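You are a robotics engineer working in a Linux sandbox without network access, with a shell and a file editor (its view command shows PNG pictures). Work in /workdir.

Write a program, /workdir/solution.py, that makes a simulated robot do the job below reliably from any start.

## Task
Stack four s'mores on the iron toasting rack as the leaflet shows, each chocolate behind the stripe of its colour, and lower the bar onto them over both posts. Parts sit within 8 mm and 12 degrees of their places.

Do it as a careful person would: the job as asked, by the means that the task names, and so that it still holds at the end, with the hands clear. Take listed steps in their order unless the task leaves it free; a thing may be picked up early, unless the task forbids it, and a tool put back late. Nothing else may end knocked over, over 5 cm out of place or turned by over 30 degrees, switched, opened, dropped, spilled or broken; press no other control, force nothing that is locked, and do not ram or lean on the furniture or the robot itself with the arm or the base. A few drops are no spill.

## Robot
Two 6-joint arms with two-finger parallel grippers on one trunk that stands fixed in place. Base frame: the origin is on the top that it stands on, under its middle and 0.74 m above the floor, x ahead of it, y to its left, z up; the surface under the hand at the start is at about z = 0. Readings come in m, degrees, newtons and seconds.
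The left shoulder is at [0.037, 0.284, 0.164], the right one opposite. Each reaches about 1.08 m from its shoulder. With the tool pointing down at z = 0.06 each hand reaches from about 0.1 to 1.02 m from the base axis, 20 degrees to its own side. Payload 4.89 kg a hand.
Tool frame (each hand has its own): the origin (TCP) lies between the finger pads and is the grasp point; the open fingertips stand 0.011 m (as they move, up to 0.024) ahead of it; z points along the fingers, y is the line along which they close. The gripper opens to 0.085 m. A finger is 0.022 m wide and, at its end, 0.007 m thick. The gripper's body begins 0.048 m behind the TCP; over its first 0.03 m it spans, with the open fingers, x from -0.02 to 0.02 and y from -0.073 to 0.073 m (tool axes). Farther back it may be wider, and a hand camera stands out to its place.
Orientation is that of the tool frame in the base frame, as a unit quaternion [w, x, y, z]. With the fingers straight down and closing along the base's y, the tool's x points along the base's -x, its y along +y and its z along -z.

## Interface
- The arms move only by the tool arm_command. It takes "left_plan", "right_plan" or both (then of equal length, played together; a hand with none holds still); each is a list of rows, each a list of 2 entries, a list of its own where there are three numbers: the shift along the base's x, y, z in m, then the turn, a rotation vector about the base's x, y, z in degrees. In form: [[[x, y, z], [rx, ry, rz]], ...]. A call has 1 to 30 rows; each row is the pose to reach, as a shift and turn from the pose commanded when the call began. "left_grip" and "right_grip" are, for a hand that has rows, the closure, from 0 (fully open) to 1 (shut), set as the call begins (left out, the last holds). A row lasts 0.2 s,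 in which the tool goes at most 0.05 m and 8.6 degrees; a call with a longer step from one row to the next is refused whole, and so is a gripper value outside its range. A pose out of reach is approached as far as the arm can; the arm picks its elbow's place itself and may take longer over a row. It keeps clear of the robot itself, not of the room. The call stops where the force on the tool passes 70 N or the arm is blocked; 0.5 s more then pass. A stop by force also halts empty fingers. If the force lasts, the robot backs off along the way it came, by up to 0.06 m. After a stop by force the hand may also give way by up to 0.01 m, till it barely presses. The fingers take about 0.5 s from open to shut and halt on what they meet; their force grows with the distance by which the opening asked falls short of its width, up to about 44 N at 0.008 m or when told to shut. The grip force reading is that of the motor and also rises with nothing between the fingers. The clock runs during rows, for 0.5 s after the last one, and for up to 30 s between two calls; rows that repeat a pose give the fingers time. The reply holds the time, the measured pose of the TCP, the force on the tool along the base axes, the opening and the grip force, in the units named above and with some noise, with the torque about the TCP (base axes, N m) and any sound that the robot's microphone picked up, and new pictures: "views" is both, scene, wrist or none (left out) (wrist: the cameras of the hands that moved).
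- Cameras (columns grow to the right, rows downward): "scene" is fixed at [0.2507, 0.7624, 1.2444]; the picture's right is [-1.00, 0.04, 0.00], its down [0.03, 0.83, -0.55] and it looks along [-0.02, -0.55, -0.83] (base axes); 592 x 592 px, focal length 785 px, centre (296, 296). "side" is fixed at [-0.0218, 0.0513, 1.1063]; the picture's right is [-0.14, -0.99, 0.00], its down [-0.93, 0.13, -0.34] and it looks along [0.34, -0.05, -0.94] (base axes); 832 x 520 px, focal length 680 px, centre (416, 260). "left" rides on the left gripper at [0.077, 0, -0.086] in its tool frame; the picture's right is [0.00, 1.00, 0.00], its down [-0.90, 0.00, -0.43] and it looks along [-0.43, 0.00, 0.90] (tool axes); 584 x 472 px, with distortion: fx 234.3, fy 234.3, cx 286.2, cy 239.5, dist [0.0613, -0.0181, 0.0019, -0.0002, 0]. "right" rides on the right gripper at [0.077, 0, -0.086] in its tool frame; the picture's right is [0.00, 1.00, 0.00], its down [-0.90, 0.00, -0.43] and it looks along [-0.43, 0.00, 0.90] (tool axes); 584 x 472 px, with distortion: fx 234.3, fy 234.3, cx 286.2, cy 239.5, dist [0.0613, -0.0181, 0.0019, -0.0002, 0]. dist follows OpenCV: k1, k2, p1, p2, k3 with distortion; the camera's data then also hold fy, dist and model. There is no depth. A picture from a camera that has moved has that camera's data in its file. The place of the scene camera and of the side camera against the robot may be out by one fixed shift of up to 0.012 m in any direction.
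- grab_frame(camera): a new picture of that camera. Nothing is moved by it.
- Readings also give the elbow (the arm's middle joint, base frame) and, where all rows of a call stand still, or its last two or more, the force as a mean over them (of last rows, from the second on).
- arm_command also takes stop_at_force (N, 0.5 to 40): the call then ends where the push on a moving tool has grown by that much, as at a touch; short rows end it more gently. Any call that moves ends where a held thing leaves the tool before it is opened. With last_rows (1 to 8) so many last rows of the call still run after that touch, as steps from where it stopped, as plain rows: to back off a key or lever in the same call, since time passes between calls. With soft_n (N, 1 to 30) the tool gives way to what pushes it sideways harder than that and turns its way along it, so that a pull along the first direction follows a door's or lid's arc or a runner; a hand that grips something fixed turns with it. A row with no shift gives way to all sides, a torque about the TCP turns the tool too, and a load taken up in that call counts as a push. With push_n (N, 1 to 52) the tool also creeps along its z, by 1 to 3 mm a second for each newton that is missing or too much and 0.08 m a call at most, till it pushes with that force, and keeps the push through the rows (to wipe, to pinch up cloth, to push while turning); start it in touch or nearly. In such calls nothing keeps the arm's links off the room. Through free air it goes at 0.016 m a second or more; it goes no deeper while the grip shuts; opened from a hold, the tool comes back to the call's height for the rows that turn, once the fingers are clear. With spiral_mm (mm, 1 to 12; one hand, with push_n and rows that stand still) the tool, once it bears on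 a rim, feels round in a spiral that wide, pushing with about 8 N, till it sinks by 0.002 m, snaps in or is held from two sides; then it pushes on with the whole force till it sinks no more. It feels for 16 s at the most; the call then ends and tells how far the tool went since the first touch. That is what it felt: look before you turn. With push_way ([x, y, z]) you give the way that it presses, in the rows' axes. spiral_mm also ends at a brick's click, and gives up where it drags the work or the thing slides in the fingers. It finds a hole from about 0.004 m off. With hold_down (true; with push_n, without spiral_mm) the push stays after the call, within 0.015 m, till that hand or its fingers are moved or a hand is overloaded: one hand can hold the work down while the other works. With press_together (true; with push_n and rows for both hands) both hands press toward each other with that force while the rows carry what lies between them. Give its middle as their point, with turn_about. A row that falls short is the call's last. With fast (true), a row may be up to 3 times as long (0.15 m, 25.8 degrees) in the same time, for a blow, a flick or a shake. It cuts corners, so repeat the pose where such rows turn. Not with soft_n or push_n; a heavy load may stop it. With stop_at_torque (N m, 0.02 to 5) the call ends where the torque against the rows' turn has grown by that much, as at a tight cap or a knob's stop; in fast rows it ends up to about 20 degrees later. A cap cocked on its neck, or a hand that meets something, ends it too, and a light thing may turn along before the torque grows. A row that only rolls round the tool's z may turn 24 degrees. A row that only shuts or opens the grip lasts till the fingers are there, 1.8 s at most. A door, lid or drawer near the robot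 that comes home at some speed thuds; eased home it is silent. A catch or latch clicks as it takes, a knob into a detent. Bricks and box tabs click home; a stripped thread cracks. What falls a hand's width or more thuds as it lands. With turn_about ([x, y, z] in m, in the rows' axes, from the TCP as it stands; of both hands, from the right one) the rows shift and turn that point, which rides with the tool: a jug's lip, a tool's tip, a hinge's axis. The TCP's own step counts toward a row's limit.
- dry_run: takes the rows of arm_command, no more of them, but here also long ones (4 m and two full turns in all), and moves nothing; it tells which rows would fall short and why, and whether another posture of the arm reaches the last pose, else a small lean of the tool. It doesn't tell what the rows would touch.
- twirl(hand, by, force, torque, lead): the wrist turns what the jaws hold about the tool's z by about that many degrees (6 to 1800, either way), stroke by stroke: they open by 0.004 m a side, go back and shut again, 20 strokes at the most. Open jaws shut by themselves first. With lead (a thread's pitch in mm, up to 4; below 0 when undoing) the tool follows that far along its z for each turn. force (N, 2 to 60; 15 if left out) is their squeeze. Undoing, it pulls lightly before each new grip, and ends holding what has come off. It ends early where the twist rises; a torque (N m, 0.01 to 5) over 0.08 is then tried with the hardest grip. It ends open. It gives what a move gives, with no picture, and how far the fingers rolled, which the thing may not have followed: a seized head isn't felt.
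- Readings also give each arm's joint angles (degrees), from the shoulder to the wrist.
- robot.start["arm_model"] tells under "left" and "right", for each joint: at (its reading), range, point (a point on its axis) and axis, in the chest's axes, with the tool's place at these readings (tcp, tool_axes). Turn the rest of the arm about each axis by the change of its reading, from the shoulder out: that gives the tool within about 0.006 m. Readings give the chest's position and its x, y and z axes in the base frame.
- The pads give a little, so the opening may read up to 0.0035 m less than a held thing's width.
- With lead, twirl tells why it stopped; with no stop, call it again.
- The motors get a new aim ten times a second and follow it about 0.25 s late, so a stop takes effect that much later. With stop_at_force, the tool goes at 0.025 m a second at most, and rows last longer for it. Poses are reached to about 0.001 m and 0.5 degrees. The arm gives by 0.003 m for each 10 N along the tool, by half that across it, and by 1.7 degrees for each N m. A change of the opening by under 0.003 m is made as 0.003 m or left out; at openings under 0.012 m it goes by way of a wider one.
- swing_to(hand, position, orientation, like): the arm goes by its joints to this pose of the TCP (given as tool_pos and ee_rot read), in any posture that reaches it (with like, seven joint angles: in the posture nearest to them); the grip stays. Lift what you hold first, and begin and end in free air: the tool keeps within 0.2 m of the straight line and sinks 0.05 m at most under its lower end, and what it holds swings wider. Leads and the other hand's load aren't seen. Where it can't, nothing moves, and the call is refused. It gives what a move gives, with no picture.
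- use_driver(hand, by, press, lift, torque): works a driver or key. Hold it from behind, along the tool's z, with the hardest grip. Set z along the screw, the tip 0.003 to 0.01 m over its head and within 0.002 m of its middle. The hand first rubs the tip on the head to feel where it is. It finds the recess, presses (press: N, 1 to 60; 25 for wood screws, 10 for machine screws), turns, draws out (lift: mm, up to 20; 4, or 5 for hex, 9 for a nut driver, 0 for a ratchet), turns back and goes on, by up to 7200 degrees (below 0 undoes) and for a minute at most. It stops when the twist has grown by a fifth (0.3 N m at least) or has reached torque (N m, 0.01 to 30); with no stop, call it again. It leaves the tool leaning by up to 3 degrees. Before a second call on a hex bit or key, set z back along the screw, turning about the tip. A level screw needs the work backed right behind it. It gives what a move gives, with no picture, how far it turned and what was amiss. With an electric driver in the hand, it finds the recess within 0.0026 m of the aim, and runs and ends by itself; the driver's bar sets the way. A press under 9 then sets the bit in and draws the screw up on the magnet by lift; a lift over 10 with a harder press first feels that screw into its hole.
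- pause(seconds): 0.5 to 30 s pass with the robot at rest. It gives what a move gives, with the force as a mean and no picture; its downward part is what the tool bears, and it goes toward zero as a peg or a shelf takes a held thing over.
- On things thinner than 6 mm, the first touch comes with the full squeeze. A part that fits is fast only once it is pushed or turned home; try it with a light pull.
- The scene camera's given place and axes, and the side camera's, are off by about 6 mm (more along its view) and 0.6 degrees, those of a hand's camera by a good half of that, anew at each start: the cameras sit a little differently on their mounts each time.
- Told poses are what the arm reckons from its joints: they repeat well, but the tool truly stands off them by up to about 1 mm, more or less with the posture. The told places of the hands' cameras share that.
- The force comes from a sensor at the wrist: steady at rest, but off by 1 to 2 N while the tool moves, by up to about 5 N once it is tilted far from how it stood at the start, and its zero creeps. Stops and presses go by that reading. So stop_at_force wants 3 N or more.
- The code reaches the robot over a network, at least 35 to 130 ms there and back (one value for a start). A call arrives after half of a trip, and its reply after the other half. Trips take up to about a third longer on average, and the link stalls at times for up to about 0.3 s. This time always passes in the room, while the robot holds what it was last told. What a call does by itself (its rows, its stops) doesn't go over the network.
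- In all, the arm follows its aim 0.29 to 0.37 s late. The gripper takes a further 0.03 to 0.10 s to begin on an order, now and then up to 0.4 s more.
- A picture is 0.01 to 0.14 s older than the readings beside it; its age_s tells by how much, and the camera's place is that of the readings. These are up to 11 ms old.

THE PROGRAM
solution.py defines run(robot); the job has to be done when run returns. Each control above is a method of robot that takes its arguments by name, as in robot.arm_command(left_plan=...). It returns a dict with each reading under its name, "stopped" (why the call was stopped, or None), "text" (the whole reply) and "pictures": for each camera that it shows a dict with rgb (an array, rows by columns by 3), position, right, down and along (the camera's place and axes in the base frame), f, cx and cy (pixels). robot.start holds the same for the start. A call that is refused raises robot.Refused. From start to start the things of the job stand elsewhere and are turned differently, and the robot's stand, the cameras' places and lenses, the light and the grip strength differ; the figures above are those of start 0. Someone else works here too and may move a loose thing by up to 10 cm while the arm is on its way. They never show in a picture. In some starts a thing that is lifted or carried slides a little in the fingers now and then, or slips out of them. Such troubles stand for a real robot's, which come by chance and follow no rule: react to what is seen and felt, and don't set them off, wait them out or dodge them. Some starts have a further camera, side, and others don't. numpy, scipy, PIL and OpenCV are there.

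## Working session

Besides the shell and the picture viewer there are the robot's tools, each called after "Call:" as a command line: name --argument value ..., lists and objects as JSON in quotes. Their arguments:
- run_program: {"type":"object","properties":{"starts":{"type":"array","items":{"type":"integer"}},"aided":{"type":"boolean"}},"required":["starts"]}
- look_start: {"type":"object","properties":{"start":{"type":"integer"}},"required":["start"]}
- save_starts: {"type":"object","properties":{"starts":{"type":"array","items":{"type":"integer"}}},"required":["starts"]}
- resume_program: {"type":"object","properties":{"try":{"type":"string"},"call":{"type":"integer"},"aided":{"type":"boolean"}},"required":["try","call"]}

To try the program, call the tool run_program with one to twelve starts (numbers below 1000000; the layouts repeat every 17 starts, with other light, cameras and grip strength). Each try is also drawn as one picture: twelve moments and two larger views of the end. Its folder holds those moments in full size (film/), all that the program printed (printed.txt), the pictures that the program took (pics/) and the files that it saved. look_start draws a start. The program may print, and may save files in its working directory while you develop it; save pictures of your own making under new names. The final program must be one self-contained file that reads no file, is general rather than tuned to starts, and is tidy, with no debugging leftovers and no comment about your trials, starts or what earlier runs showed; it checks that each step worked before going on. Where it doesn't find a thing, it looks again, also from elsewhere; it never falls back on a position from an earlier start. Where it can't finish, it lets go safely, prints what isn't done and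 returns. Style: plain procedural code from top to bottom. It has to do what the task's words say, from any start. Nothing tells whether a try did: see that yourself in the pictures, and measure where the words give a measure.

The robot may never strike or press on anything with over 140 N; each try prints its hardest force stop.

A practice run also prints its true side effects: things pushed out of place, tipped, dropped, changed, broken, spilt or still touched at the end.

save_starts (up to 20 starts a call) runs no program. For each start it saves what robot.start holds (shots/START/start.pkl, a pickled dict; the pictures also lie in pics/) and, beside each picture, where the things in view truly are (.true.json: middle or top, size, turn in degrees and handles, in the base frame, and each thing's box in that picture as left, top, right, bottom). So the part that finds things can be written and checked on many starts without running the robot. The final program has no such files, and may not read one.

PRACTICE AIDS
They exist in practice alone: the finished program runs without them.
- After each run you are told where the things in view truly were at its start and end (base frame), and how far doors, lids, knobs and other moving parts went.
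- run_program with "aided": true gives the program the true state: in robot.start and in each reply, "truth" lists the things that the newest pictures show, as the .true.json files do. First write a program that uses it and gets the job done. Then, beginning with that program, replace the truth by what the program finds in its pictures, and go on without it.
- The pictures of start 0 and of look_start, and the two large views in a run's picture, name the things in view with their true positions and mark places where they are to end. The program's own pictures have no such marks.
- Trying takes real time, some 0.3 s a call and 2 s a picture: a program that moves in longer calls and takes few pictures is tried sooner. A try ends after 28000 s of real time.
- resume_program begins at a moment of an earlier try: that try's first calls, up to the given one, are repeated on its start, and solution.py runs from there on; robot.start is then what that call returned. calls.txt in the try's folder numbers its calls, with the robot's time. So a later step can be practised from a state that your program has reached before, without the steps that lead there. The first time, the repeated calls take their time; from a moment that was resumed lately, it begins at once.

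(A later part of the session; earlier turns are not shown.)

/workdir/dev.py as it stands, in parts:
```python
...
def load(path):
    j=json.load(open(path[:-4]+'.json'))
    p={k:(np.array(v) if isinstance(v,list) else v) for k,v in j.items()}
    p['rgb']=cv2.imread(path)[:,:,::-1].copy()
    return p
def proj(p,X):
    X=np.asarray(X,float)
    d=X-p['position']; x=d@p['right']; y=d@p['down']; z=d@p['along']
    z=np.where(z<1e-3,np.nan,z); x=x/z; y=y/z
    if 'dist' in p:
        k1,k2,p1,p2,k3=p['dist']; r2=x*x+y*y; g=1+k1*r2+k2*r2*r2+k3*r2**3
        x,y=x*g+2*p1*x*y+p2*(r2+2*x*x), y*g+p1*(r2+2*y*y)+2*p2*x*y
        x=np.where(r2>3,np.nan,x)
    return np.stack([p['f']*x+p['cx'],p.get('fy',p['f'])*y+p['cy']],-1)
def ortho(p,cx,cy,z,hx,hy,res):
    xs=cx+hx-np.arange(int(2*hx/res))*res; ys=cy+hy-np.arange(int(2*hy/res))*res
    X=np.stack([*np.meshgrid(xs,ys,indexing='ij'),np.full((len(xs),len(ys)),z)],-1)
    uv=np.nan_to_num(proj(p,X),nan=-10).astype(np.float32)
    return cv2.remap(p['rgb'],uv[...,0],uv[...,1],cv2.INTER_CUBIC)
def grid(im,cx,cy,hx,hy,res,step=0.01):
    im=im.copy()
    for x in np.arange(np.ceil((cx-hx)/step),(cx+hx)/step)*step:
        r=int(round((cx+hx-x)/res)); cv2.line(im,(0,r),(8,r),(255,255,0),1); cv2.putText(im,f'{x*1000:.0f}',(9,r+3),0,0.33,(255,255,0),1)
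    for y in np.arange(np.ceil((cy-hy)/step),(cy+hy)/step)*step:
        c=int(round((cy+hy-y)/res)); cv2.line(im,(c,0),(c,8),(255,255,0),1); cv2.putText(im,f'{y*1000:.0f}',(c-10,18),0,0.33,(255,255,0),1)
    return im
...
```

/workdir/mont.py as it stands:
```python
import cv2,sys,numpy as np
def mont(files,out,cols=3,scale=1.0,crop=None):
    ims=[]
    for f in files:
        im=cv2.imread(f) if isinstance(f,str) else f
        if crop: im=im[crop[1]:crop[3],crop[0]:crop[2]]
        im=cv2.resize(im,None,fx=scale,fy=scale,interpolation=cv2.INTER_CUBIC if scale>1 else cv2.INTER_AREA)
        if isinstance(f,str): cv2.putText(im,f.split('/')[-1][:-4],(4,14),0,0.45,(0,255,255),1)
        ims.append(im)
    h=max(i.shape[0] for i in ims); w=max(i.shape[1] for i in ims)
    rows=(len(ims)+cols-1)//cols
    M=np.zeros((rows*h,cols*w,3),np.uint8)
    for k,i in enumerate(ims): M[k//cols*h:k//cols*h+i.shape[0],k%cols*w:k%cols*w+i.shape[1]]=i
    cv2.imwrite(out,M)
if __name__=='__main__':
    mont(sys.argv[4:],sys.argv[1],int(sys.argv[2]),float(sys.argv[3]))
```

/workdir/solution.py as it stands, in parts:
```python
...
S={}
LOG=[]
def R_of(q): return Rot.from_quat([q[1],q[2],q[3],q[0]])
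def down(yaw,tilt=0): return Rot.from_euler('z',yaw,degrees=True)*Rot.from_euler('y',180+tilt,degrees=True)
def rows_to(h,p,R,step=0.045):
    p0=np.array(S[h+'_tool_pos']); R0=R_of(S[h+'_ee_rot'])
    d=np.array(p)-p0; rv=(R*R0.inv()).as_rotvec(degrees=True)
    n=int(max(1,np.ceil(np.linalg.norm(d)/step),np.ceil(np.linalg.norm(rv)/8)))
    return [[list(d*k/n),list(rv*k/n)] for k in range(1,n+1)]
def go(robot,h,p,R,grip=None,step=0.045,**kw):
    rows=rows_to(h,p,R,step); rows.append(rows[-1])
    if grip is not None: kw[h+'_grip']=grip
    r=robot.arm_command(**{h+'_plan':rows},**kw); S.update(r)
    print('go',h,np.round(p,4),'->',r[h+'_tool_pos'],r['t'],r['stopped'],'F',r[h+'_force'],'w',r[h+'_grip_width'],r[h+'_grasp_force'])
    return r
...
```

View /workdir/v/a.png

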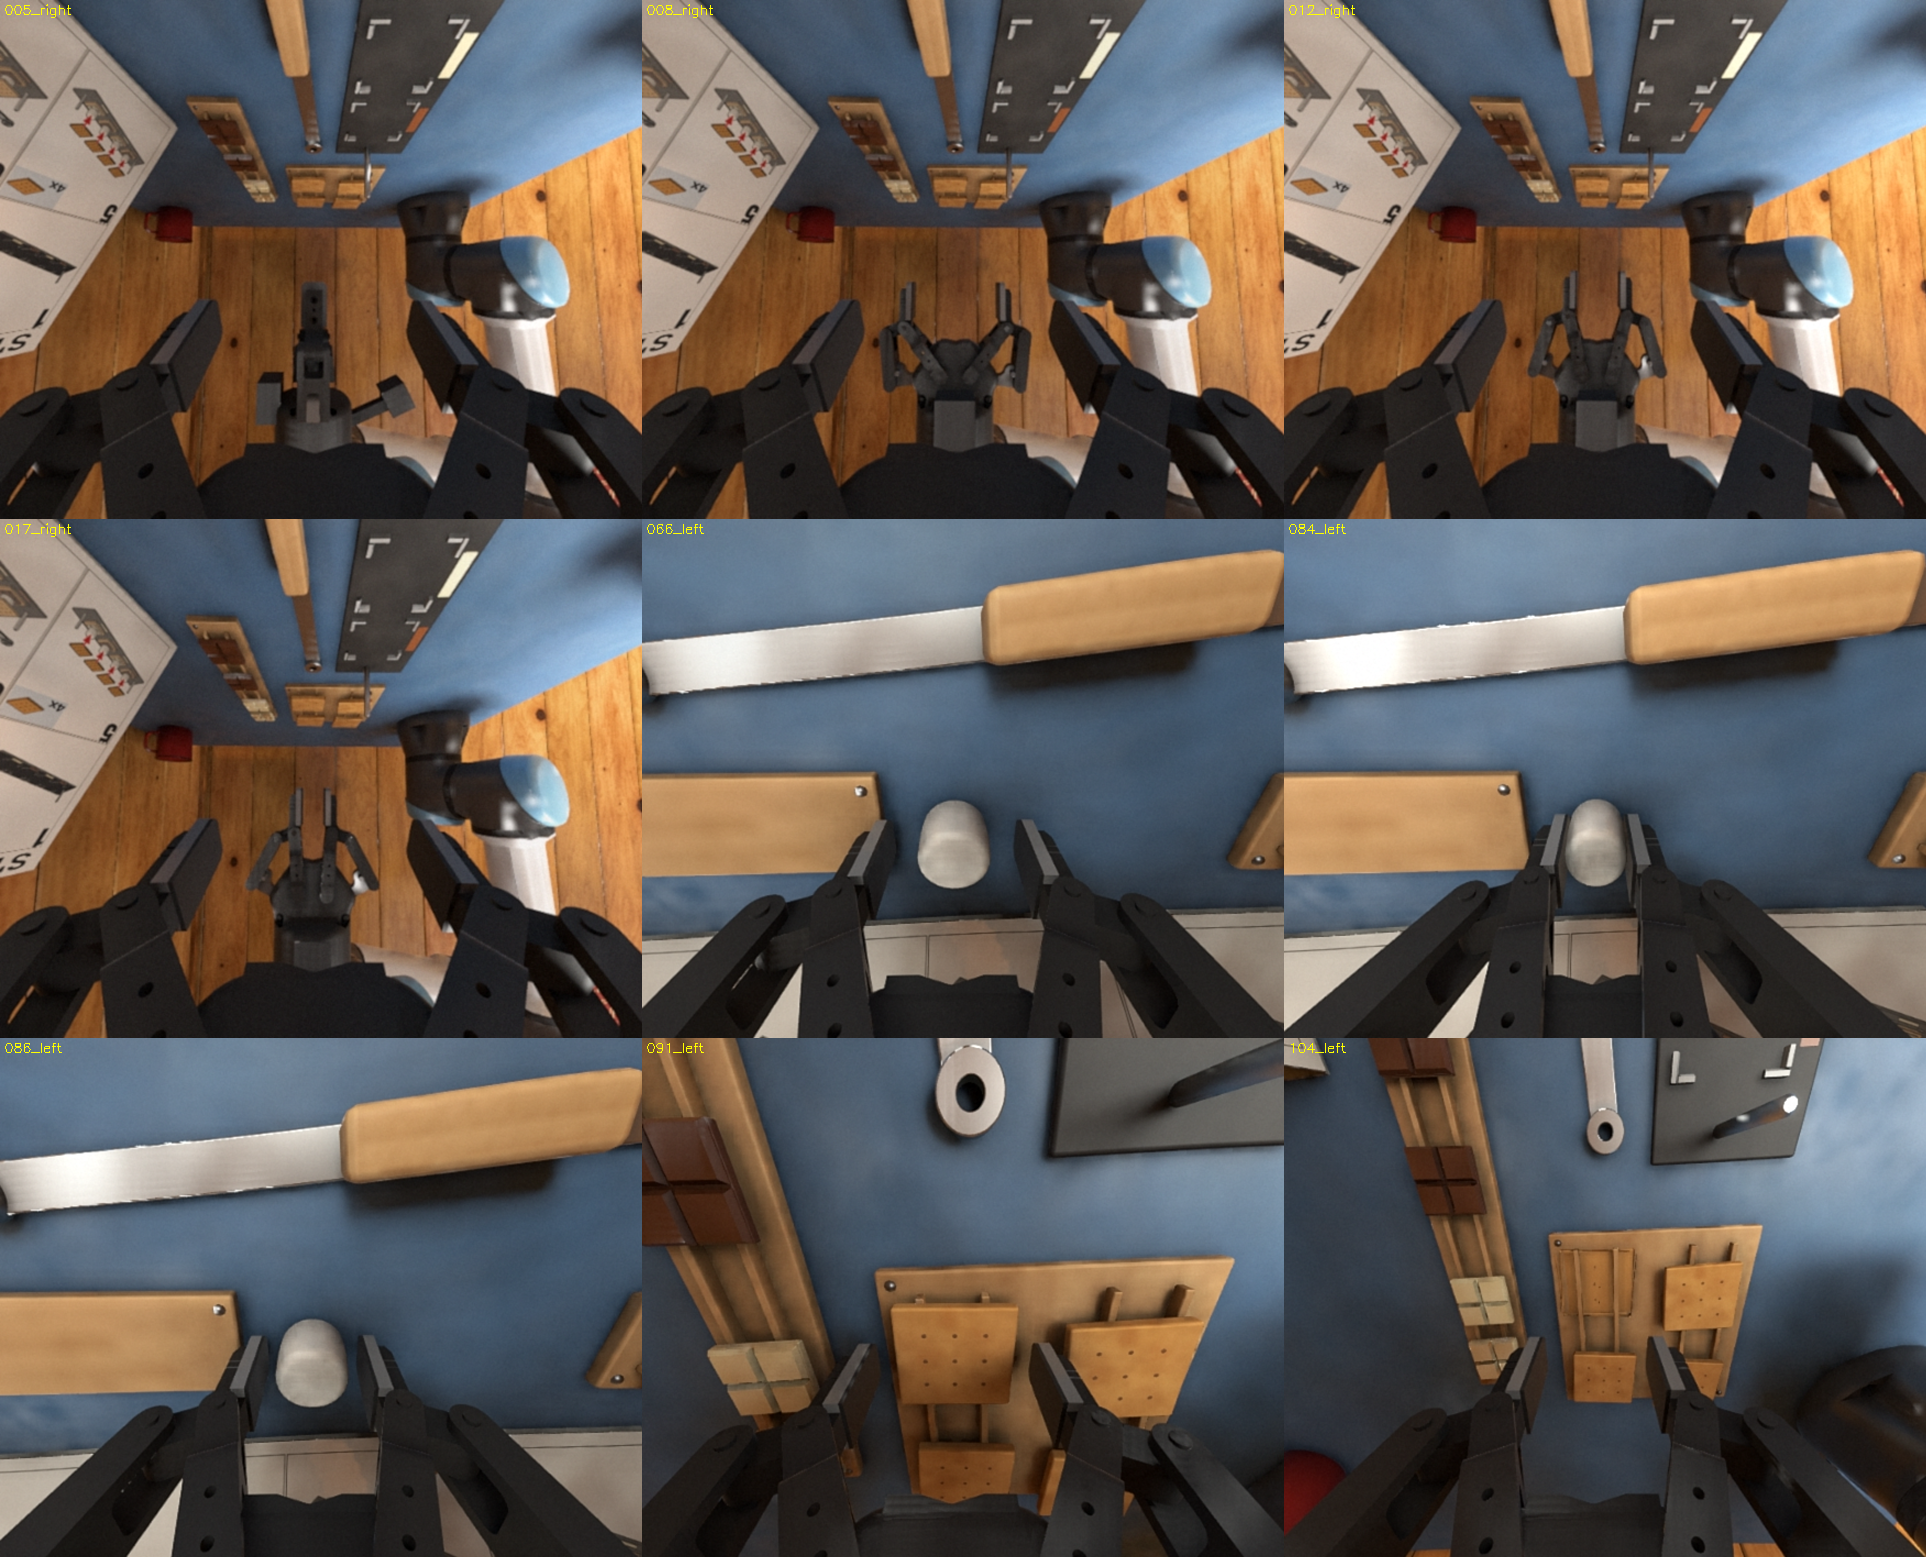

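```bash
cd /workdir; cat >> dev.py <<'E'
def ray(p,uv):
    uv=np.asarray(uv,float).reshape(-1,2)
    K=np.array([[p['f'],0,p['cx']],[0,p.get('fy',p['f']),p['cy']],[0,0,1]])
    xy=cv2.undistortPoints(uv[:,None],K,np.array(p.get('dist',np.zeros(5)),float))[:,0]
    return xy[:,:1]*p['right']+xy[:,1:]*p['down']+p['along']
def onz(p,uv,z):
    d=ray(p,uv); return p['position']+d*((z-p['position'][2])/d[:,2:])
def tri(obs):
    A=np.zeros((3,3)); b=np.zeros(3)
    for p,uv in obs:
        d=ray(p,uv)[0]; d/=np.linalg.norm(d); M=np.eye(3)-np.outer(d,d); A+=M; b+=M@p['position']
    return np.linalg.solve(A,b)
E
python3 - <<'E'
from dev import *
import mont
np.set_printoptions(precision=3,suppress=True)
L=load('shots/0/pics/000_left.png');Sd=load('shots/0/pics/000_side.png');Rr=load('shots/0/pics/000_right.png')
print('bl',onz(Sd,[324,199],0),onz(L,[240,163],0),'br',onz(Sd,[554,157],0),onz(Rr,[207,158],0))
print('tl',tri([(L,[208,400]),(Sd,[285,33])]))
print('table far',onz(L,[300,310],0),onz(L,[528,310],0),onz(Rr,[25,289],0))
ims=[]
for s in range(17):
    acc=None
    for c in ('left','right'):
        p=load(f'shots/{s}/pics/000_{c}.png')
        o=ortho(p,0.55,0.1,0,0.25,0.75,0.0025)
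        if acc is None: acc=o; yl=p['position'][1]
        else:
            k=int((0.85-(yl+p['position'][1])/2)/0.0025); acc[:,k:]=o[:,k:]
    acc=grid(acc,0.55,0.1,0.25,0.75,0.0025,0.1)
    cv2.putText(acc,str(s),(560,190),0,0.7,(0,255,0),2)
    ims.append(acc[:,:,::-1].copy())
mont.mont(ims,'v/a.png',3,1)
p=load('runs/003_start0/pics/005_right.png')
for uv in ([343,345],[362,340],[377,368],[355,380],[235,340],[257,340],[233,385],[250,400],[320,400],[275,258],[295,258]):
    d=ray(p,uv)[0]; X=p['position']+d*(0.1-p['position'][1])/d[1]; print(uv,0.33-X[0],0.2-X[2])
E
```

```text
bl [[0.514 0.142 0.   ]] [[0.496 0.133 0.   ]] br [[ 0.539 -0.282  0.   ]] [[ 0.51  -0.288  0.   ]]
tl [0.656 0.146 0.267]
table far [[0.794 0.234 0.   ]] [[0.787 0.695 0.   ]] [[ 0.776 -0.703  0.   ]]
[343, 345] 0.06398984165382587 -0.08337494751026309
[362, 340] 0.08517336282446777 -0.07781648742797592
[377, 368] 0.1002992381311954 -0.10671911692078861
[355, 380] 0.07591660973031494 -0.11934669780336671
[235, 340] -0.056356407873212055 -0.07821403352289669
[257, 340] -0.03186471852038619 -0.07839266693773045
[233, 385] -0.05714565810833189 -0.1246642544527729
[250, 400] -0.038334990846187855 -0.13980561562838556
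[320, 400] 0.0374249550514395 -0.13980574125747208
[275, 258] -0.012325097258712447 0.012643460622396963
[295, 258] 0.010905483502017699 0.012662043861559613
```

View /workdir/v/a.png

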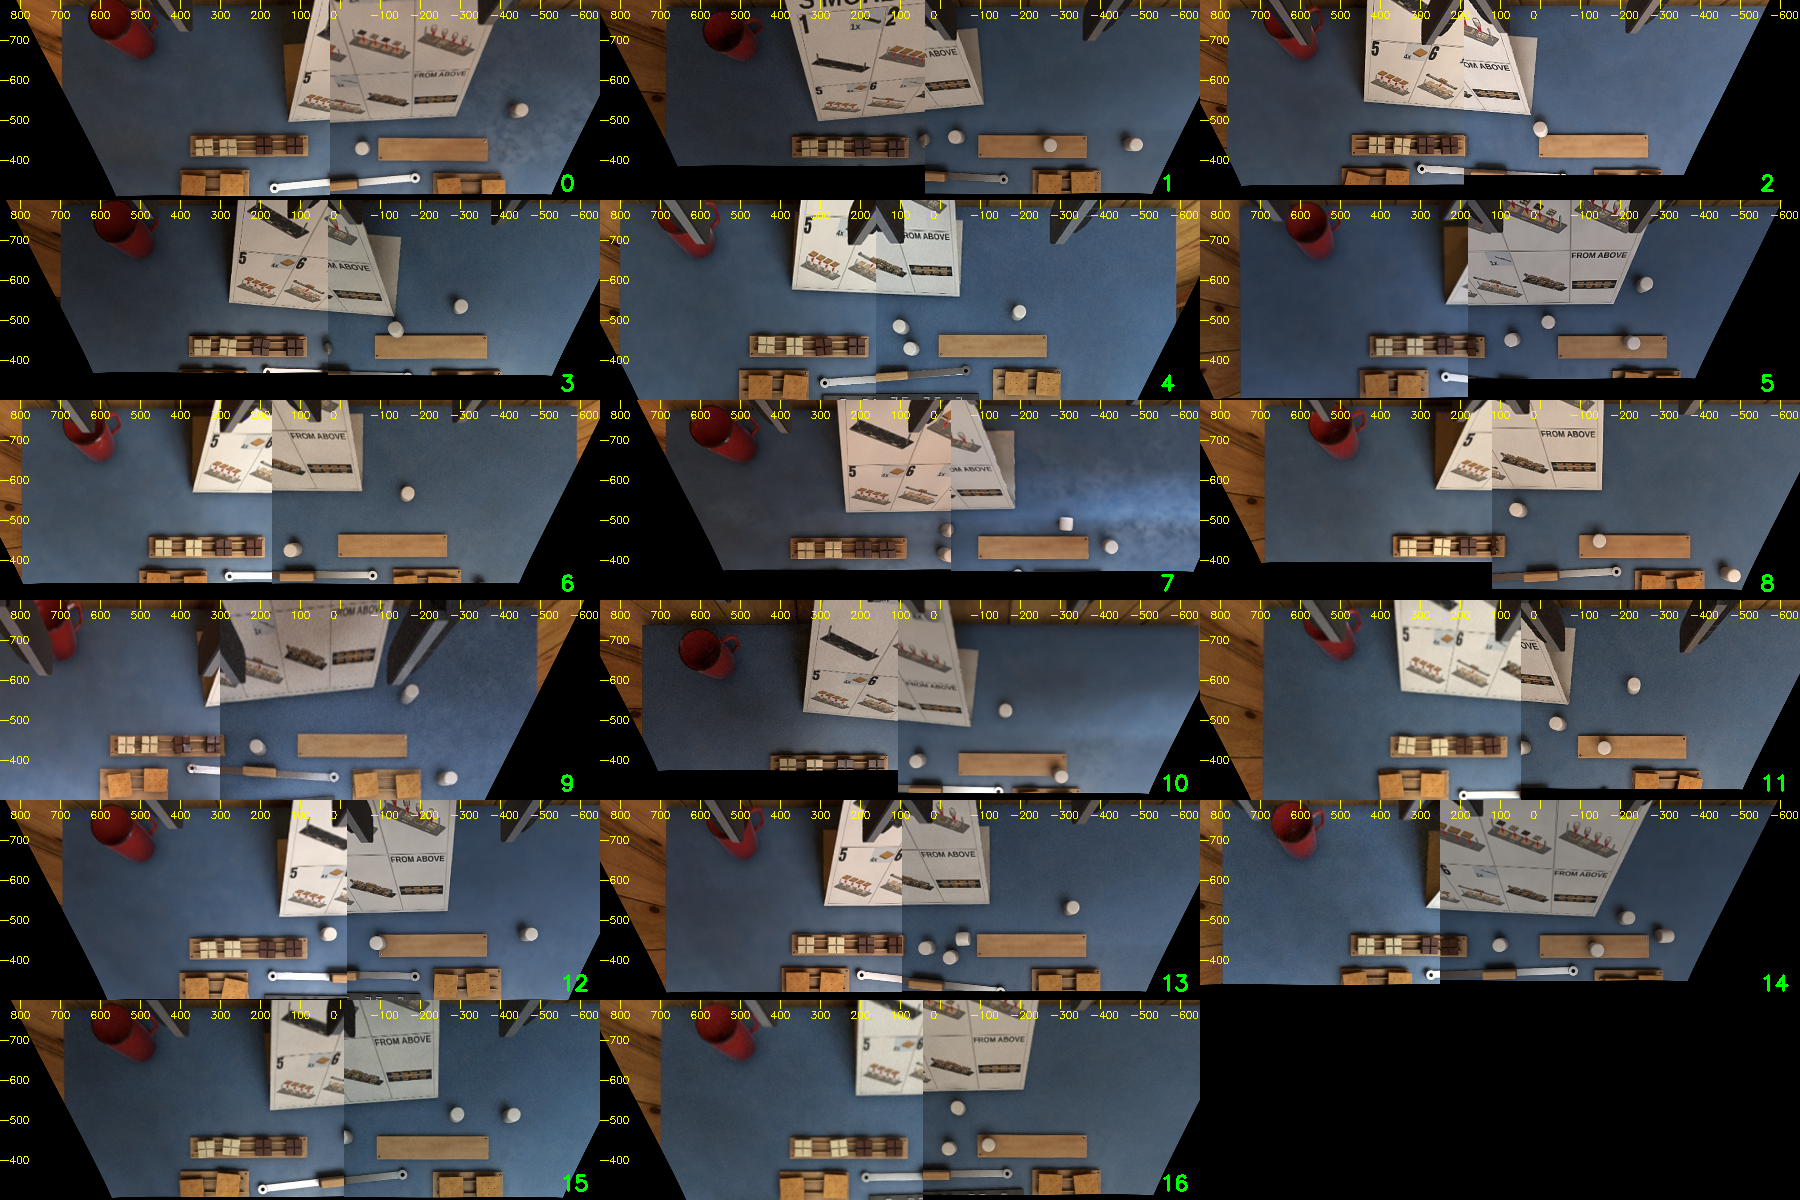

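```bash
cd /workdir; cp base.txt solution.py; cat >> solution.py <<'E'
def run(robot):
    S.update(robot.start)
    go(robot,'left',[0.42,0.6,0.35],down(0))
    go(robot,'right',[0.42,-0.25,0.2],down(0))
    rng=np.random.default_rng(0); out=[]
    for i in range(700):
        if i<350:
            a=rng.uniform(-0.7,1.6); r=rng.uniform(0.13,0.3); p=[0.06+r*np.cos(a),-0.42+r*np.sin(a),rng.uniform(0.03,0.12)]
        elif i<560:
            p=[rng.uniform(0.05,0.22),rng.uniform(-0.22,0.22),rng.uniform(0.03,0.1)]
        else:
            p=[rng.uniform(0.18,0.4),rng.uniform(0.3,0.56),rng.uniform(0.03,0.12)]
        yaw=rng.uniform(-150,150); lean=rng.choice([0,0,15,-15,30,-30,45])
        r=robot.dry_run(right_plan=[rows_to('right',[max(p[0],0.25),p[1]*0.8,0.2],down(yaw,lean))[-1],rows_to('right',p,down(yaw,lean))[-1]])
        out.append((p,yaw,lean,r['text']))
    pickle.dump((robot.start['arm_model'],out),open('log.pkl','wb'))
E
```

```text
(no output)
```

Call:
run_program --starts '[0]' --aided true

```text
start 0: the program ran to its end; ended at 34 s after 702 calls; force stops 0; side effects: none; picture: runs/004_start0/film.png
truly, at the start (base frame, m): iron toasting rack middle [0.254, -0.007, 0.038], turned -90.0 degrees; graham cracker middle [0.341, 0.271, 0.018], turned -92.0 degrees; graham cracker middle [0.338, 0.362, 0.018], turned -94.0 degrees; graham cracker middle [0.26, 0.283, 0.018], turned -88.0 degrees; graham cracker middle [0.261, 0.372, 0.018], turned -94.0 degrees; graham cracker middle [0.34, -0.267, 0.018], turned -84.0 degrees; graham cracker middle [0.337, -0.372, 0.018], turned -88.0 degrees; graham cracker middle [0.253, -0.28, 0.018], turned -93.0 degrees; graham cracker middle [0.255, -0.362, 0.018], turned -88.0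 degrees; milk chocolate square middle [0.435, 0.12, 0.019], turned -90.0 degrees; white chocolate square middle [0.432, 0.28, 0.019], turned -89.0 degrees; milk chocolate square middle [0.435, 0.193, 0.019], turned -90.0 degrees; white chocolate square middle [0.433, 0.336, 0.019], turned -87.0 degrees; marshmallow middle [0.158, -0.08, 0.015], turned 146.0 degrees; marshmallow middle [0.438, -0.06, 0.015], turned -95.0 degrees; marshmallow middle [0.53, -0.433, 0.015], turned 53.0 degrees
truly, at the end (base frame, m): iron toasting rack middle [0.254, -0.007, 0.038], turned -90.0 degrees; graham cracker middle [0.341, 0.271, 0.018], turned -92.0 degrees; graham cracker middle [0.338, 0.362, 0.018], turned -94.0 degrees; graham cracker middle [0.26, 0.283, 0.018], turned -88.0 degrees; graham cracker middle [0.261, 0.372, 0.018], turned -94.0 degrees; graham cracker middle [0.34, -0.267, 0.018], turned -84.0 degrees; graham cracker middle [0.337, -0.372, 0.018], turned -88.0 degrees; graham cracker middle [0.253, -0.28, 0.018], turned -93.0 degrees; graham cracker middle [0.255, -0.362, 0.018], turned -88.0 degrees; milk chocolate square middle [0.435, 0.12, 0.019], turned -90.0 degrees; white chocolate square middle [0.432, 0.28, 0.019], turned -89.0 degrees; milk chocolate square middle [0.435, 0.193, 0.019], turned -90.0 degrees; white chocolate square middle [0.433, 0.336, 0.019], turned -87.0 degrees; marshmallow middle [0.158, -0.08, 0.015], turned 146.0 degrees; marshmallow middle [0.438, -0.06, 0.015], turned -95.0 degrees; marshmallow middle [0.53, -0.433, 0.015], turned 53.0 degrees
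go left [0.42 0.6  0.35] -> [0.4197, 0.5999, 0.35] 3.0 None F [-0.2, 0.0, -0.6] w 0.0853 0.0
go right [ 0.42 -0.25  0.2 ] -> [0.4196, -0.2503, 0.2006] 4.9 None F [0.5, 0.0, 0.6] w 0.0853 0.0
```

```bash
cd /workdir; cat > kin.py <<'E'
import numpy as np,pickle,re,collections
from scipy.spatial.transform import Rotation as Rot
def down(yaw,tilt=0): return (Rot.from_euler('z',yaw,degrees=True)*Rot.from_euler('y',180+tilt,degrees=True)).as_matrix()
def ik(side,p,R):
    B=np.array([0.06,0.42*side,0.164]); W=np.array(p)-0.242*R[:,2]; d=W-B; r=np.hypot(*d[:2])
    if r<0.14: return None
    pan=np.arctan2(d[1],d[0])+side*np.arcsin(0.134/r)
    u=np.array([np.cos(pan),np.sin(pan),0]); n=np.array([-u[1],u[0],0]); m=-side*n
    a=np.cross(R[:,2],n); a/=np.linalg.norm(a); W2=W-0.1*a
    s,h=(W2-B)@u,W2[2]-B[2]; L=np.hypot(s,h)
    c=(L*L-0.425**2-0.392**2)/(2*0.425*0.392)
    bend=np.degrees(np.arccos(np.clip(c,-1,1)))
    el=np.arctan2(h,s)+np.arccos(np.clip((L*L+0.425**2-0.392**2)/(2*L*0.425),-1,1))
    E=B+0.425*(np.cos(el)*u+np.sin(el)*np.array([0,0,1]))
    roll=np.degrees(np.arctan2(R[:,1]@a,-R[:,0]@a))
    return dict(B=B,W=W,W2=W2,E=E,m=m,bend=bend,L=L,roll=roll,pan=np.degrees(pan),lift=90-np.degrees(el),s=s,h=h)
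if __name__=='__main__':
    am,out=pickle.load(open('runs/004_start0/log.pkl','rb'))
    print(ik(-1,[0.5398,-0.1544,0.3361],down(0)))
    import matplotlib; matplotlib.use('Agg'); import matplotlib.pyplot as plt
    fig,ax=plt.subplots(1,3,figsize=(18,7))
    print(collections.Counter(re.sub(r'[-\d.]+','#',t)[:75] for *_,t in out).most_common(12))
    for i,(p,yaw,lean,t) in enumerate(out):
        R=down(yaw,lean); k=ik(-1,p,R)
        if k is None: continue
        ok='every' in t; c='g' if ok else ('orange' if 'row 1' in t else 'b' if 'another' in t else 'r')
        if i<350: ax[0].plot(k['s'],k['h'],'.',color=c)
        elif i<560:
            ax[1].plot(p[1],p[0],'.',color=c)
        else: ax[2].plot(k['L'],k['roll'],'.',color=c)
    for a in ax: a.grid()
    plt.tight_layout(); plt.savefig('v/a.png',dpi=85)
E
python3 kin.py
```

```text
{'B': array([ 0.06 , -0.42 ,  0.164]), 'W': array([ 0.5398, -0.1544,  0.5781]), 'W2': array([ 0.4431285 , -0.17998556,  0.5781    ]), 'E': array([ 0.09856128, -0.40979418,  0.58712394]), 'm': array([-0.25585558,  0.96671502,  0.        ]), 'bend': np.float64(85.93357537296214), 'L': np.float64(0.5982618060724564), 'roll': np.float64(14.82428829459041), 'pan': np.float64(14.82428829459041), 'lift': np.float64(5.3855046227930785), 's': np.float64(0.43178510697461236), 'h': np.float64(0.4141)}Traceback (most recent call last):
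  File "/workdir/kin.py", line 20, in <module>
    import matplotlib; matplotlib.use('Agg'); import matplotlib.pyplot as plt
    ^^^^^^^^^^^^^^^^^
ModuleNotFoundError: No module named 'matplotlib'
```

```bash
cd /workdir; sed -i '/^if __name__/,$d' kin.py; cat > t.py <<'E'
from kin import *
import cv2
am,out=pickle.load(open('runs/004_start0/log.pkl','rb'))
for a,b in collections.Counter(re.sub(r'[-\d.]+','#',t)[29:95] for *_,t in out).most_common(8): print(b,a)
im=np.full((600,1700,3),255,np.uint8)
def plot(k,x,y,xr,yr,c,rad=3):
    cv2.circle(im,(int(k*560+30+500*(x-xr[0])/(xr[1]-xr[0])),int(570-540*(y-yr[0])/(yr[1]-yr[0]))),rad,c,-1)
R_=[((-0.1,0.4),(0,0.35)),((-0.25,0.25),(0,0.25)),((0.65,0.95),(-180,180))]
for k,(xr,yr) in enumerate(R_):
    for f in np.linspace(0,1,6):
        cv2.putText(im,'%.3g'%(xr[0]+f*(xr[1]-xr[0])),(int(k*560+20+500*f),590),0,0.4,(0,0,0)); cv2.putText(im,'%.3g'%(yr[0]+f*(yr[1]-yr[0])),(k*560,int(570-540*f)),0,0.4,(0,0,0))
for i,(p,yaw,lean,t) in enumerate(out):
    R=down(yaw,lean); k=ik(-1,p,R)
    if k is None: continue
    ok='every' in t; c=(0,170,0) if ok else ((0,160,255) if 'row 1' in t else (255,0,0) if 'another' in t else (0,0,255))
    if i<350: plot(0,k['s'],k['h'],*R_[0],c)
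    elif i<560: plot(1,p[1],p[0],*R_[1],c)
    else: plot(2,k['L'],k['roll'],*R_[2],c)
cv2.imwrite('v/a.png',im)
E
python3 t.py
```

```text
328 
166 row # (row #: the arm would meet the robot's body; short by # m an
70 row #, # (row #: the arm would meet the other arm; short by # m an
44 row #, # (row #: the arm would meet the robot's body; short by # m
41 row #, # (row #: joint # at its end (# is at the shoulder); short 
26 row # (row #: joint # at its end (# is at the shoulder); short by 
23 row # (row #: the arm would meet the other arm; short by # m and #
1 row #, # (row #: the arm can't take that pose from this posture; s
```

View /workdir/v/a.png

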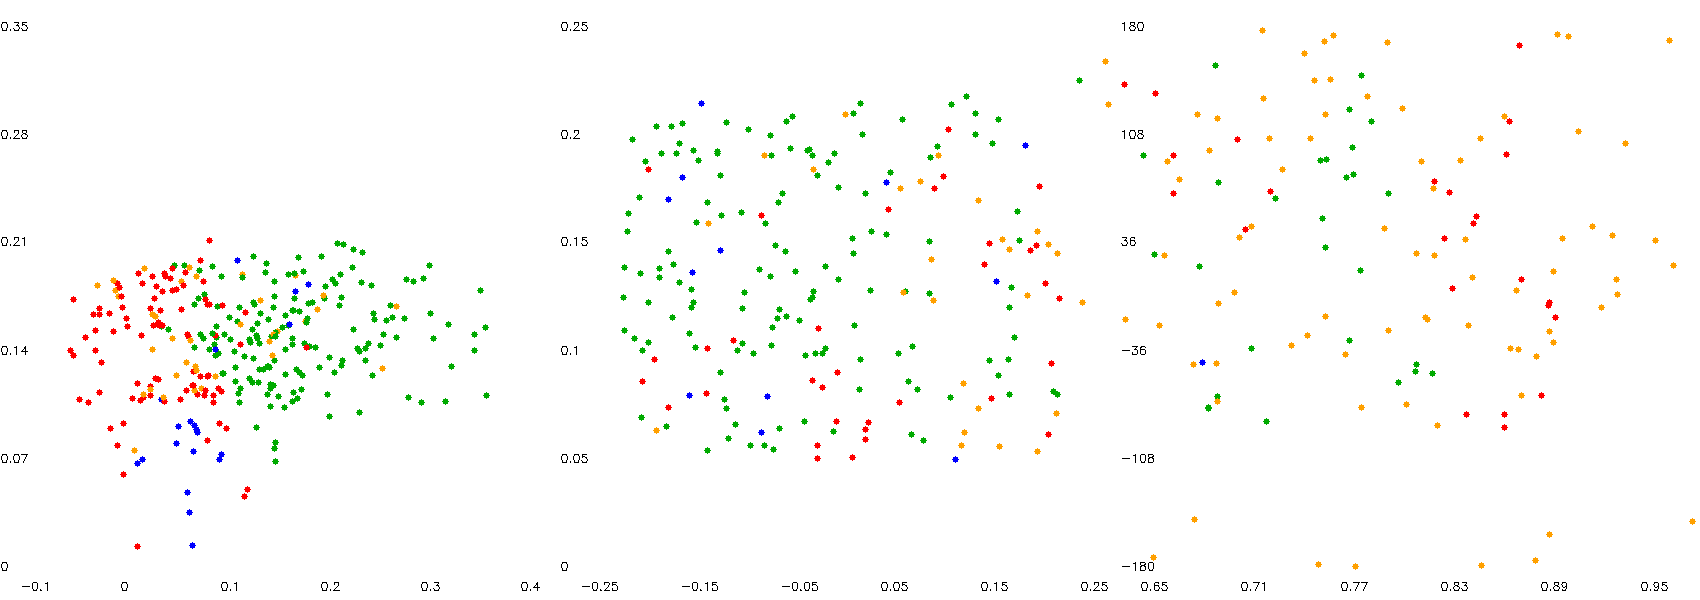

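```bash
cd /workdir; cp base.txt solution.py; cat >> solution.py <<'E'
def both(robot,goals,views=None,**kw):
    plans={h:rows_to(h,*g)[-1] for h,g in goals.items()}
    n=max(len(rows_to(h,*g)) for h,g in goals.items())
    a={h+'_plan':[[list(np.array(d)*min(k,n)/n),list(np.array(rv)*min(k,n)/n)] for k in range(1,n+3)] for h,(d,rv) in plans.items()}
    if views: a['views']='wrist'
    r=robot.arm_command(**a,**kw); S.update(r)
    if r['stopped']: print(views,r['stopped'])
    if views:
        for h in goals: LOG.append((views,h,{k:v for k,v in S.items() if k.startswith(h)},r['pictures'][h],r['truth']))
    return r
def run(robot):
    S.update(robot.start)
    T={}
    def note():
        for t in S['truth']: T[(t['name'],tuple(t['centre']))]=t
    note()
    for x,z,lean,ys in ((0.44,0.25,0,(0.42,-0.15)),(0.44,0.25,0,(0.15,-0.42)),(0.335,0.22,25,(0.15,-0.42)),(0.335,0.22,25,(0.42,-0.15))):
        both(robot,{h:([x,y,z],down(0,lean)) for h,y in zip(('left','right'),ys)},'survey'); note()
    rack=[t for t in T.values() if 'rack' in t['name']][-1]['centre']
    park={'left':([0.38,0.5,0.45],down(0)),'right':([0.38,-0.5,0.45],down(0))}
    for h,o in (('right','left'),('left','right')):
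        both(robot,{o:park[o]})
        for yaw in (-90,0,90):
            both(robot,{h:([rack[0]+(0.07 if yaw==0 else 0.01),rack[1],0.16],down(yaw))},'calib'); note()
        todo=[t for t in T.values() if 'marsh' in t['name']] if h=='right' else [[t for t in T.values() if n in t['name'] and t['centre'][1]>0][0] for n in ('graham','milk','white')]
        for t in todo:
            c=t['centre']; yaw=90 if h=='left' else 0
            lean=-30 if np.hypot(c[0]-0.06,c[1]+0.42)<0.26 and h=='right' else 0
            both(robot,{h:([S[h+'_tool_pos'][0],S[h+'_tool_pos'][1],0.2],R_of(S[h+'_ee_rot']))})
            both(robot,{h:([c[0],c[1],0.2],down(yaw,-lean))})
            both(robot,{h:([c[0],c[1],0.11],down(yaw,-lean))},'hover '+t['name'])
        if h=='left':
            both(robot,{h:([0.35,rack[1],0.14],down(90))},'bar')
            both(robot,{h:([0.37,rack[1],0.16],down(0))},'bar')
    pickle.dump((robot.start,LOG),open('log.pkl','wb'))
E
```

```text
(no output)
```

Call:
run_program --starts '[19,24]' --aided true

```text
start 19: the program ran to its end; ended at 71 s after 32 calls; force stops 0; side effects: none; picture: runs/005_start19/film.png
truly, at the start (base frame, m): iron toasting rack middle [0.27, 0.1, 0.038], turned -90.0 degrees; graham cracker middle [0.347, 0.363, 0.018], turned -94.0 degrees; graham cracker middle [0.339, 0.461, 0.018], turned -104.0 degrees; graham cracker middle [0.252, 0.371, 0.018], turned -106.0 degrees; graham cracker middle [0.257, 0.449, 0.018], turned -91.0 degrees; graham cracker middle [0.334, -0.166, 0.018], turned -94.0 degrees; graham cracker middle [0.342, -0.263, 0.018], turned -97.0 degrees; graham cracker middle [0.246, -0.167, 0.018], turned -87.0 degrees; graham cracker middle [0.253, -0.259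, 0.018], turned -91.0 degrees; milk chocolate square middle [0.434, 0.236, 0.019], turned -87.0 degrees; white chocolate square middle [0.433, 0.352, 0.019], turned -94.0 degrees; milk chocolate square middle [0.435, 0.294, 0.019], turned -90.0 degrees; white chocolate square middle [0.436, 0.412, 0.019], turned -91.0 degrees; marshmallow middle [0.476, -0.002, 0.019], turned 17.0 degrees; marshmallow middle [0.149, -0.064, 0.015], turned 167.0 degrees; marshmallow middle [0.068, -0.205, 0.015], turned -129.0 degrees
truly, at the end (base frame, m): iron toasting rack middle [0.27, 0.1, 0.038], turned -90.0 degrees; graham cracker middle [0.347, 0.363, 0.018], turned -94.0 degrees; graham cracker middle [0.339, 0.461, 0.018], turned -104.0 degrees; graham cracker middle [0.252, 0.371, 0.018], turned -106.0 degrees; graham cracker middle [0.257, 0.449, 0.018], turned -91.0 degrees; graham cracker middle [0.334, -0.166, 0.018], turned -94.0 degrees; graham cracker middle [0.342, -0.263, 0.018], turned -97.0 degrees; graham cracker middle [0.246, -0.167, 0.018], turned -87.0 degrees; graham cracker middle [0.253, -0.259, 0.018], turned -91.0 degrees; milk chocolate square middle [0.434, 0.236, 0.019], turned -87.0 degrees; white chocolate square middle [0.433, 0.352, 0.019], turned -94.0 degrees; milk chocolate square middle [0.435, 0.294, 0.019], turned -90.0 degrees; white chocolate square middle [0.436, 0.412, 0.019], turned -91.0 degrees; marshmallow middle [0.476, -0.002, 0.019], turned 17.0 degrees; marshmallow middle [0.149, -0.064, 0.015], turned 167.0 degrees; marshmallow middle [0.068, -0.205, 0.015], turned -129.0 degrees

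start 24: the program ran to its end; ended at 81 s after 32 calls; force stops 0; side effects: none; picture: runs/005_start24/film.png
truly, at the start (base frame, m): iron toasting rack middle [0.152, -0.021, 0.038], turned 79.0 degrees; graham cracker middle [0.343, 0.272, 0.018], turned -85.0 degrees; graham cracker middle [0.333, 0.359, 0.018], turned -87.0 degrees; graham cracker middle [0.249, 0.277, 0.018], turned -91.0 degrees; graham cracker middle [0.249, 0.352, 0.018], turned -94.0 degrees; graham cracker middle [0.338, -0.278, 0.018], turned -97.0 degrees; graham cracker middle [0.338, -0.369, 0.018], turned -97.0 degrees; graham cracker middle [0.248, -0.284, 0.018], turned -82.0 degrees; graham cracker middle [0.261, -0.372, 0.018], turned -88.0 degrees; milk chocolate square middle [0.434, 0.137, 0.019], turned -87.0 degrees; white chocolate square middle [0.435, 0.267, 0.019], turned -90.0 degrees; milk chocolate square middle [0.435, 0.194, 0.019], turned -90.0 degrees; white chocolate square middle [0.433, 0.332, 0.019], turned -89.0 degrees; marshmallow middle [0.494, -0.309, 0.016], turned 87.0 degrees; marshmallow middle [0.421, -0.009, 0.015], turned 14.0 degrees; marshmallow middle [0.479, -0.017, 0.015], turned 51.0 degrees
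truly, at the end (base frame, m): iron toasting rack middle [0.152, -0.021, 0.038], turned 79.0 degrees; graham cracker middle [0.343, 0.272, 0.018], turned -85.0 degrees; graham cracker middle [0.333, 0.359, 0.018], turned -87.0 degrees; graham cracker middle [0.249, 0.277, 0.018], turned -91.0 degrees; graham cracker middle [0.249, 0.352, 0.018], turned -94.0 degrees; graham cracker middle [0.338, -0.278, 0.018], turned -97.0 degrees; graham cracker middle [0.338, -0.369, 0.018], turned -97.0 degrees; graham cracker middle [0.248, -0.284, 0.018], turned -82.0 degrees; graham cracker middle [0.261, -0.372, 0.018], turned -88.0 degrees; milk chocolate square middle [0.434, 0.137, 0.019], turned -87.0 degrees; white chocolate square middle [0.435, 0.267, 0.019], turned -90.0 degrees; milk chocolate square middle [0.435, 0.194, 0.019], turned -90.0 degrees; white chocolate square middle [0.433, 0.332, 0.019], turned -89.0 degrees; marshmallow middle [0.494, -0.309, 0.016], turned 87.0 degrees; marshmallow middle [0.421, -0.009, 0.015], turned 14.0 degrees; marshmallow middle [0.479, -0.017, 0.015], turned 51.0 degrees
```

```bash
cd /workdir; cat runs/005_start*/printed.txt; cd runs/005_start19/pics; python3 /workdir/mont.py /workdir/v/a.png 5 0.65 $(ls *.png | grep -v '^000'|head -20)
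```

```text
(no output)
```

View /workdir/v/a.png

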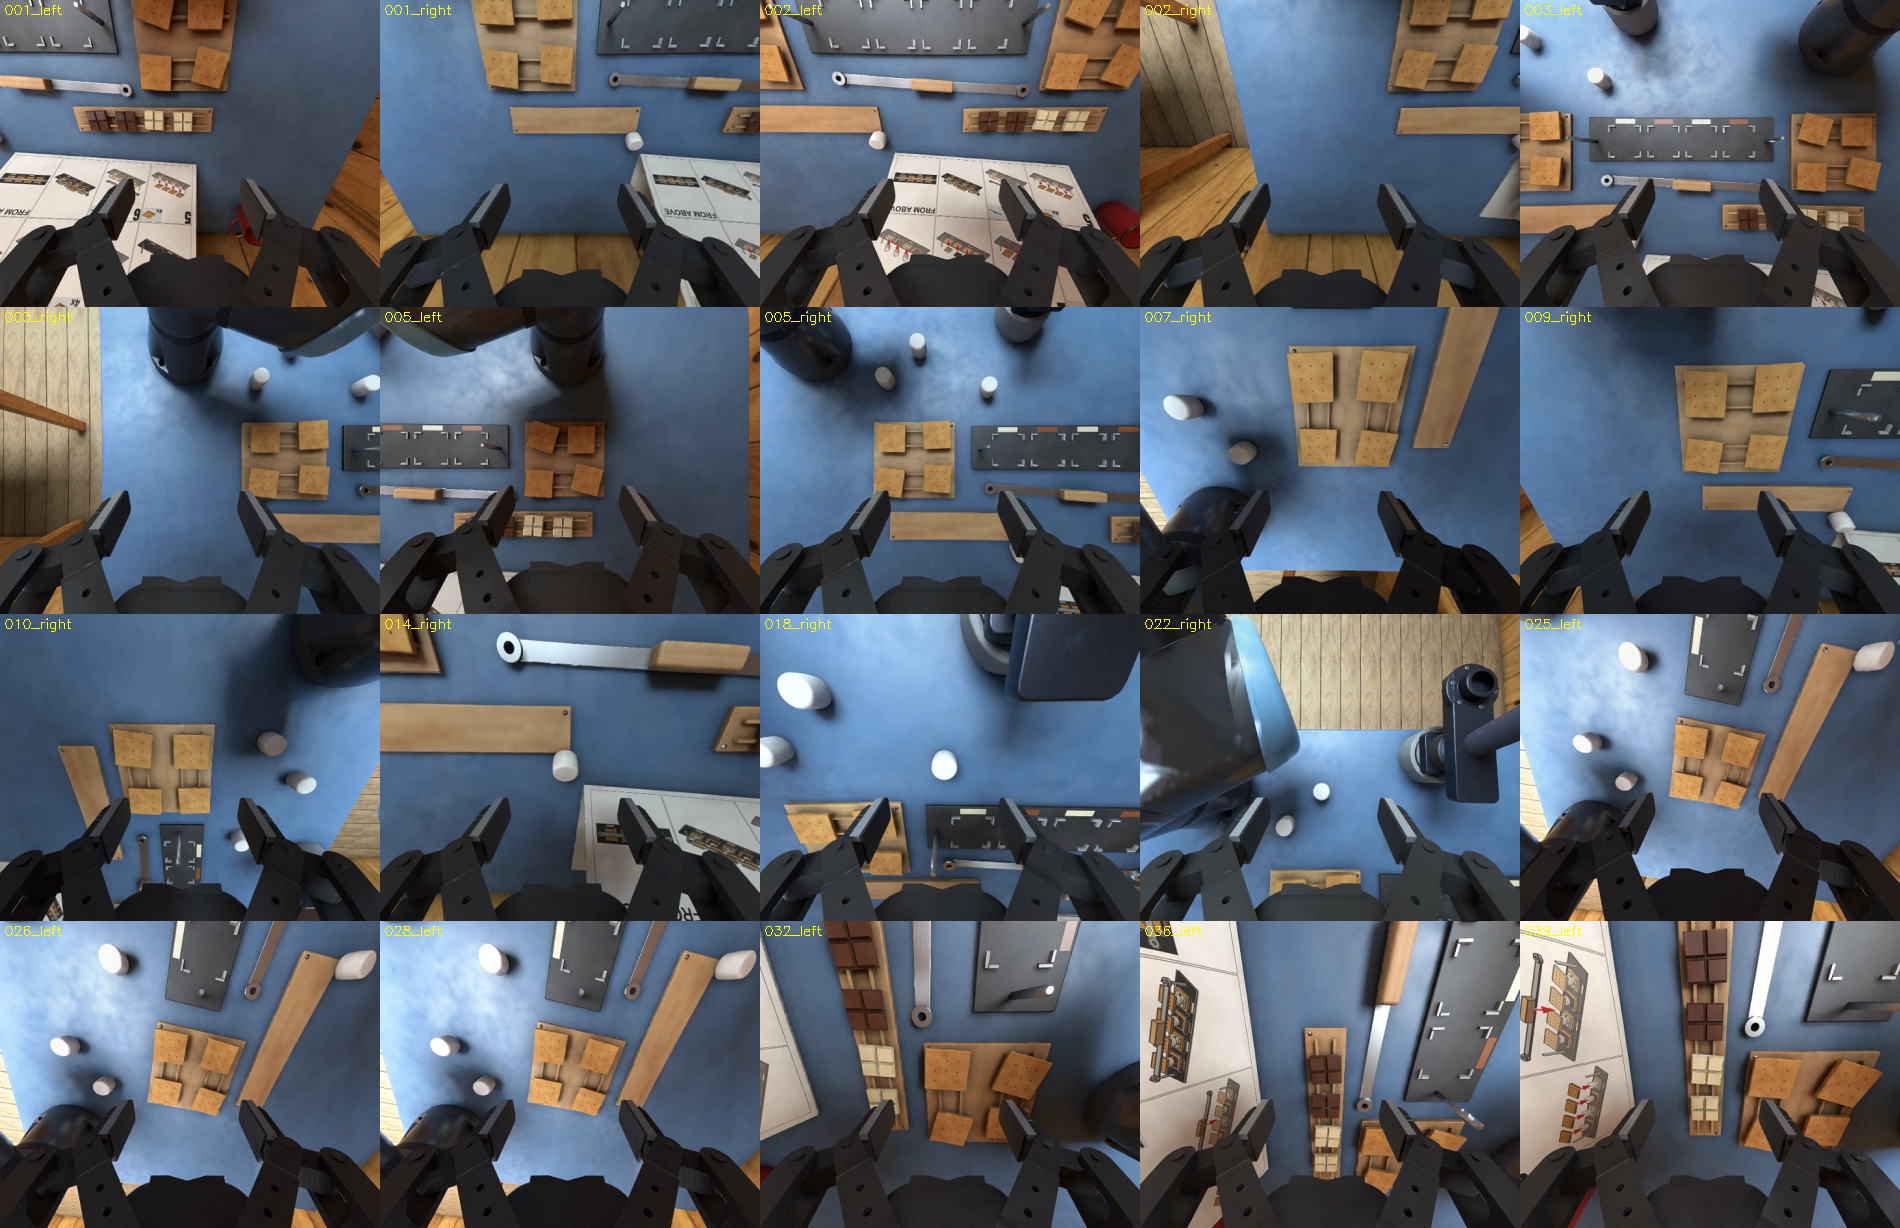

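```bash
cd /workdir; sed -i "s/if 'rack' in t\['name'\]/if 'iron' in t['name']/" solution.py; sed -i "s/    if r\['stopped'\]: print(views,r\['stopped'\])/    for h,g in goals.items():\n        if np.linalg.norm(np.array(r[h+'_tool_pos'])-g[0])>0.003: print('short',h,views,r['stopped'])/" solution.py; grep -n "short\|iron" solution.py
```

```text
33:        if np.linalg.norm(np.array(r[h+'_tool_pos'])-g[0])>0.003: print('short',h,views,r['stopped'])
45:    rack=[t for t in T.values() if 'iron' in t['name']][-1]['centre']
```

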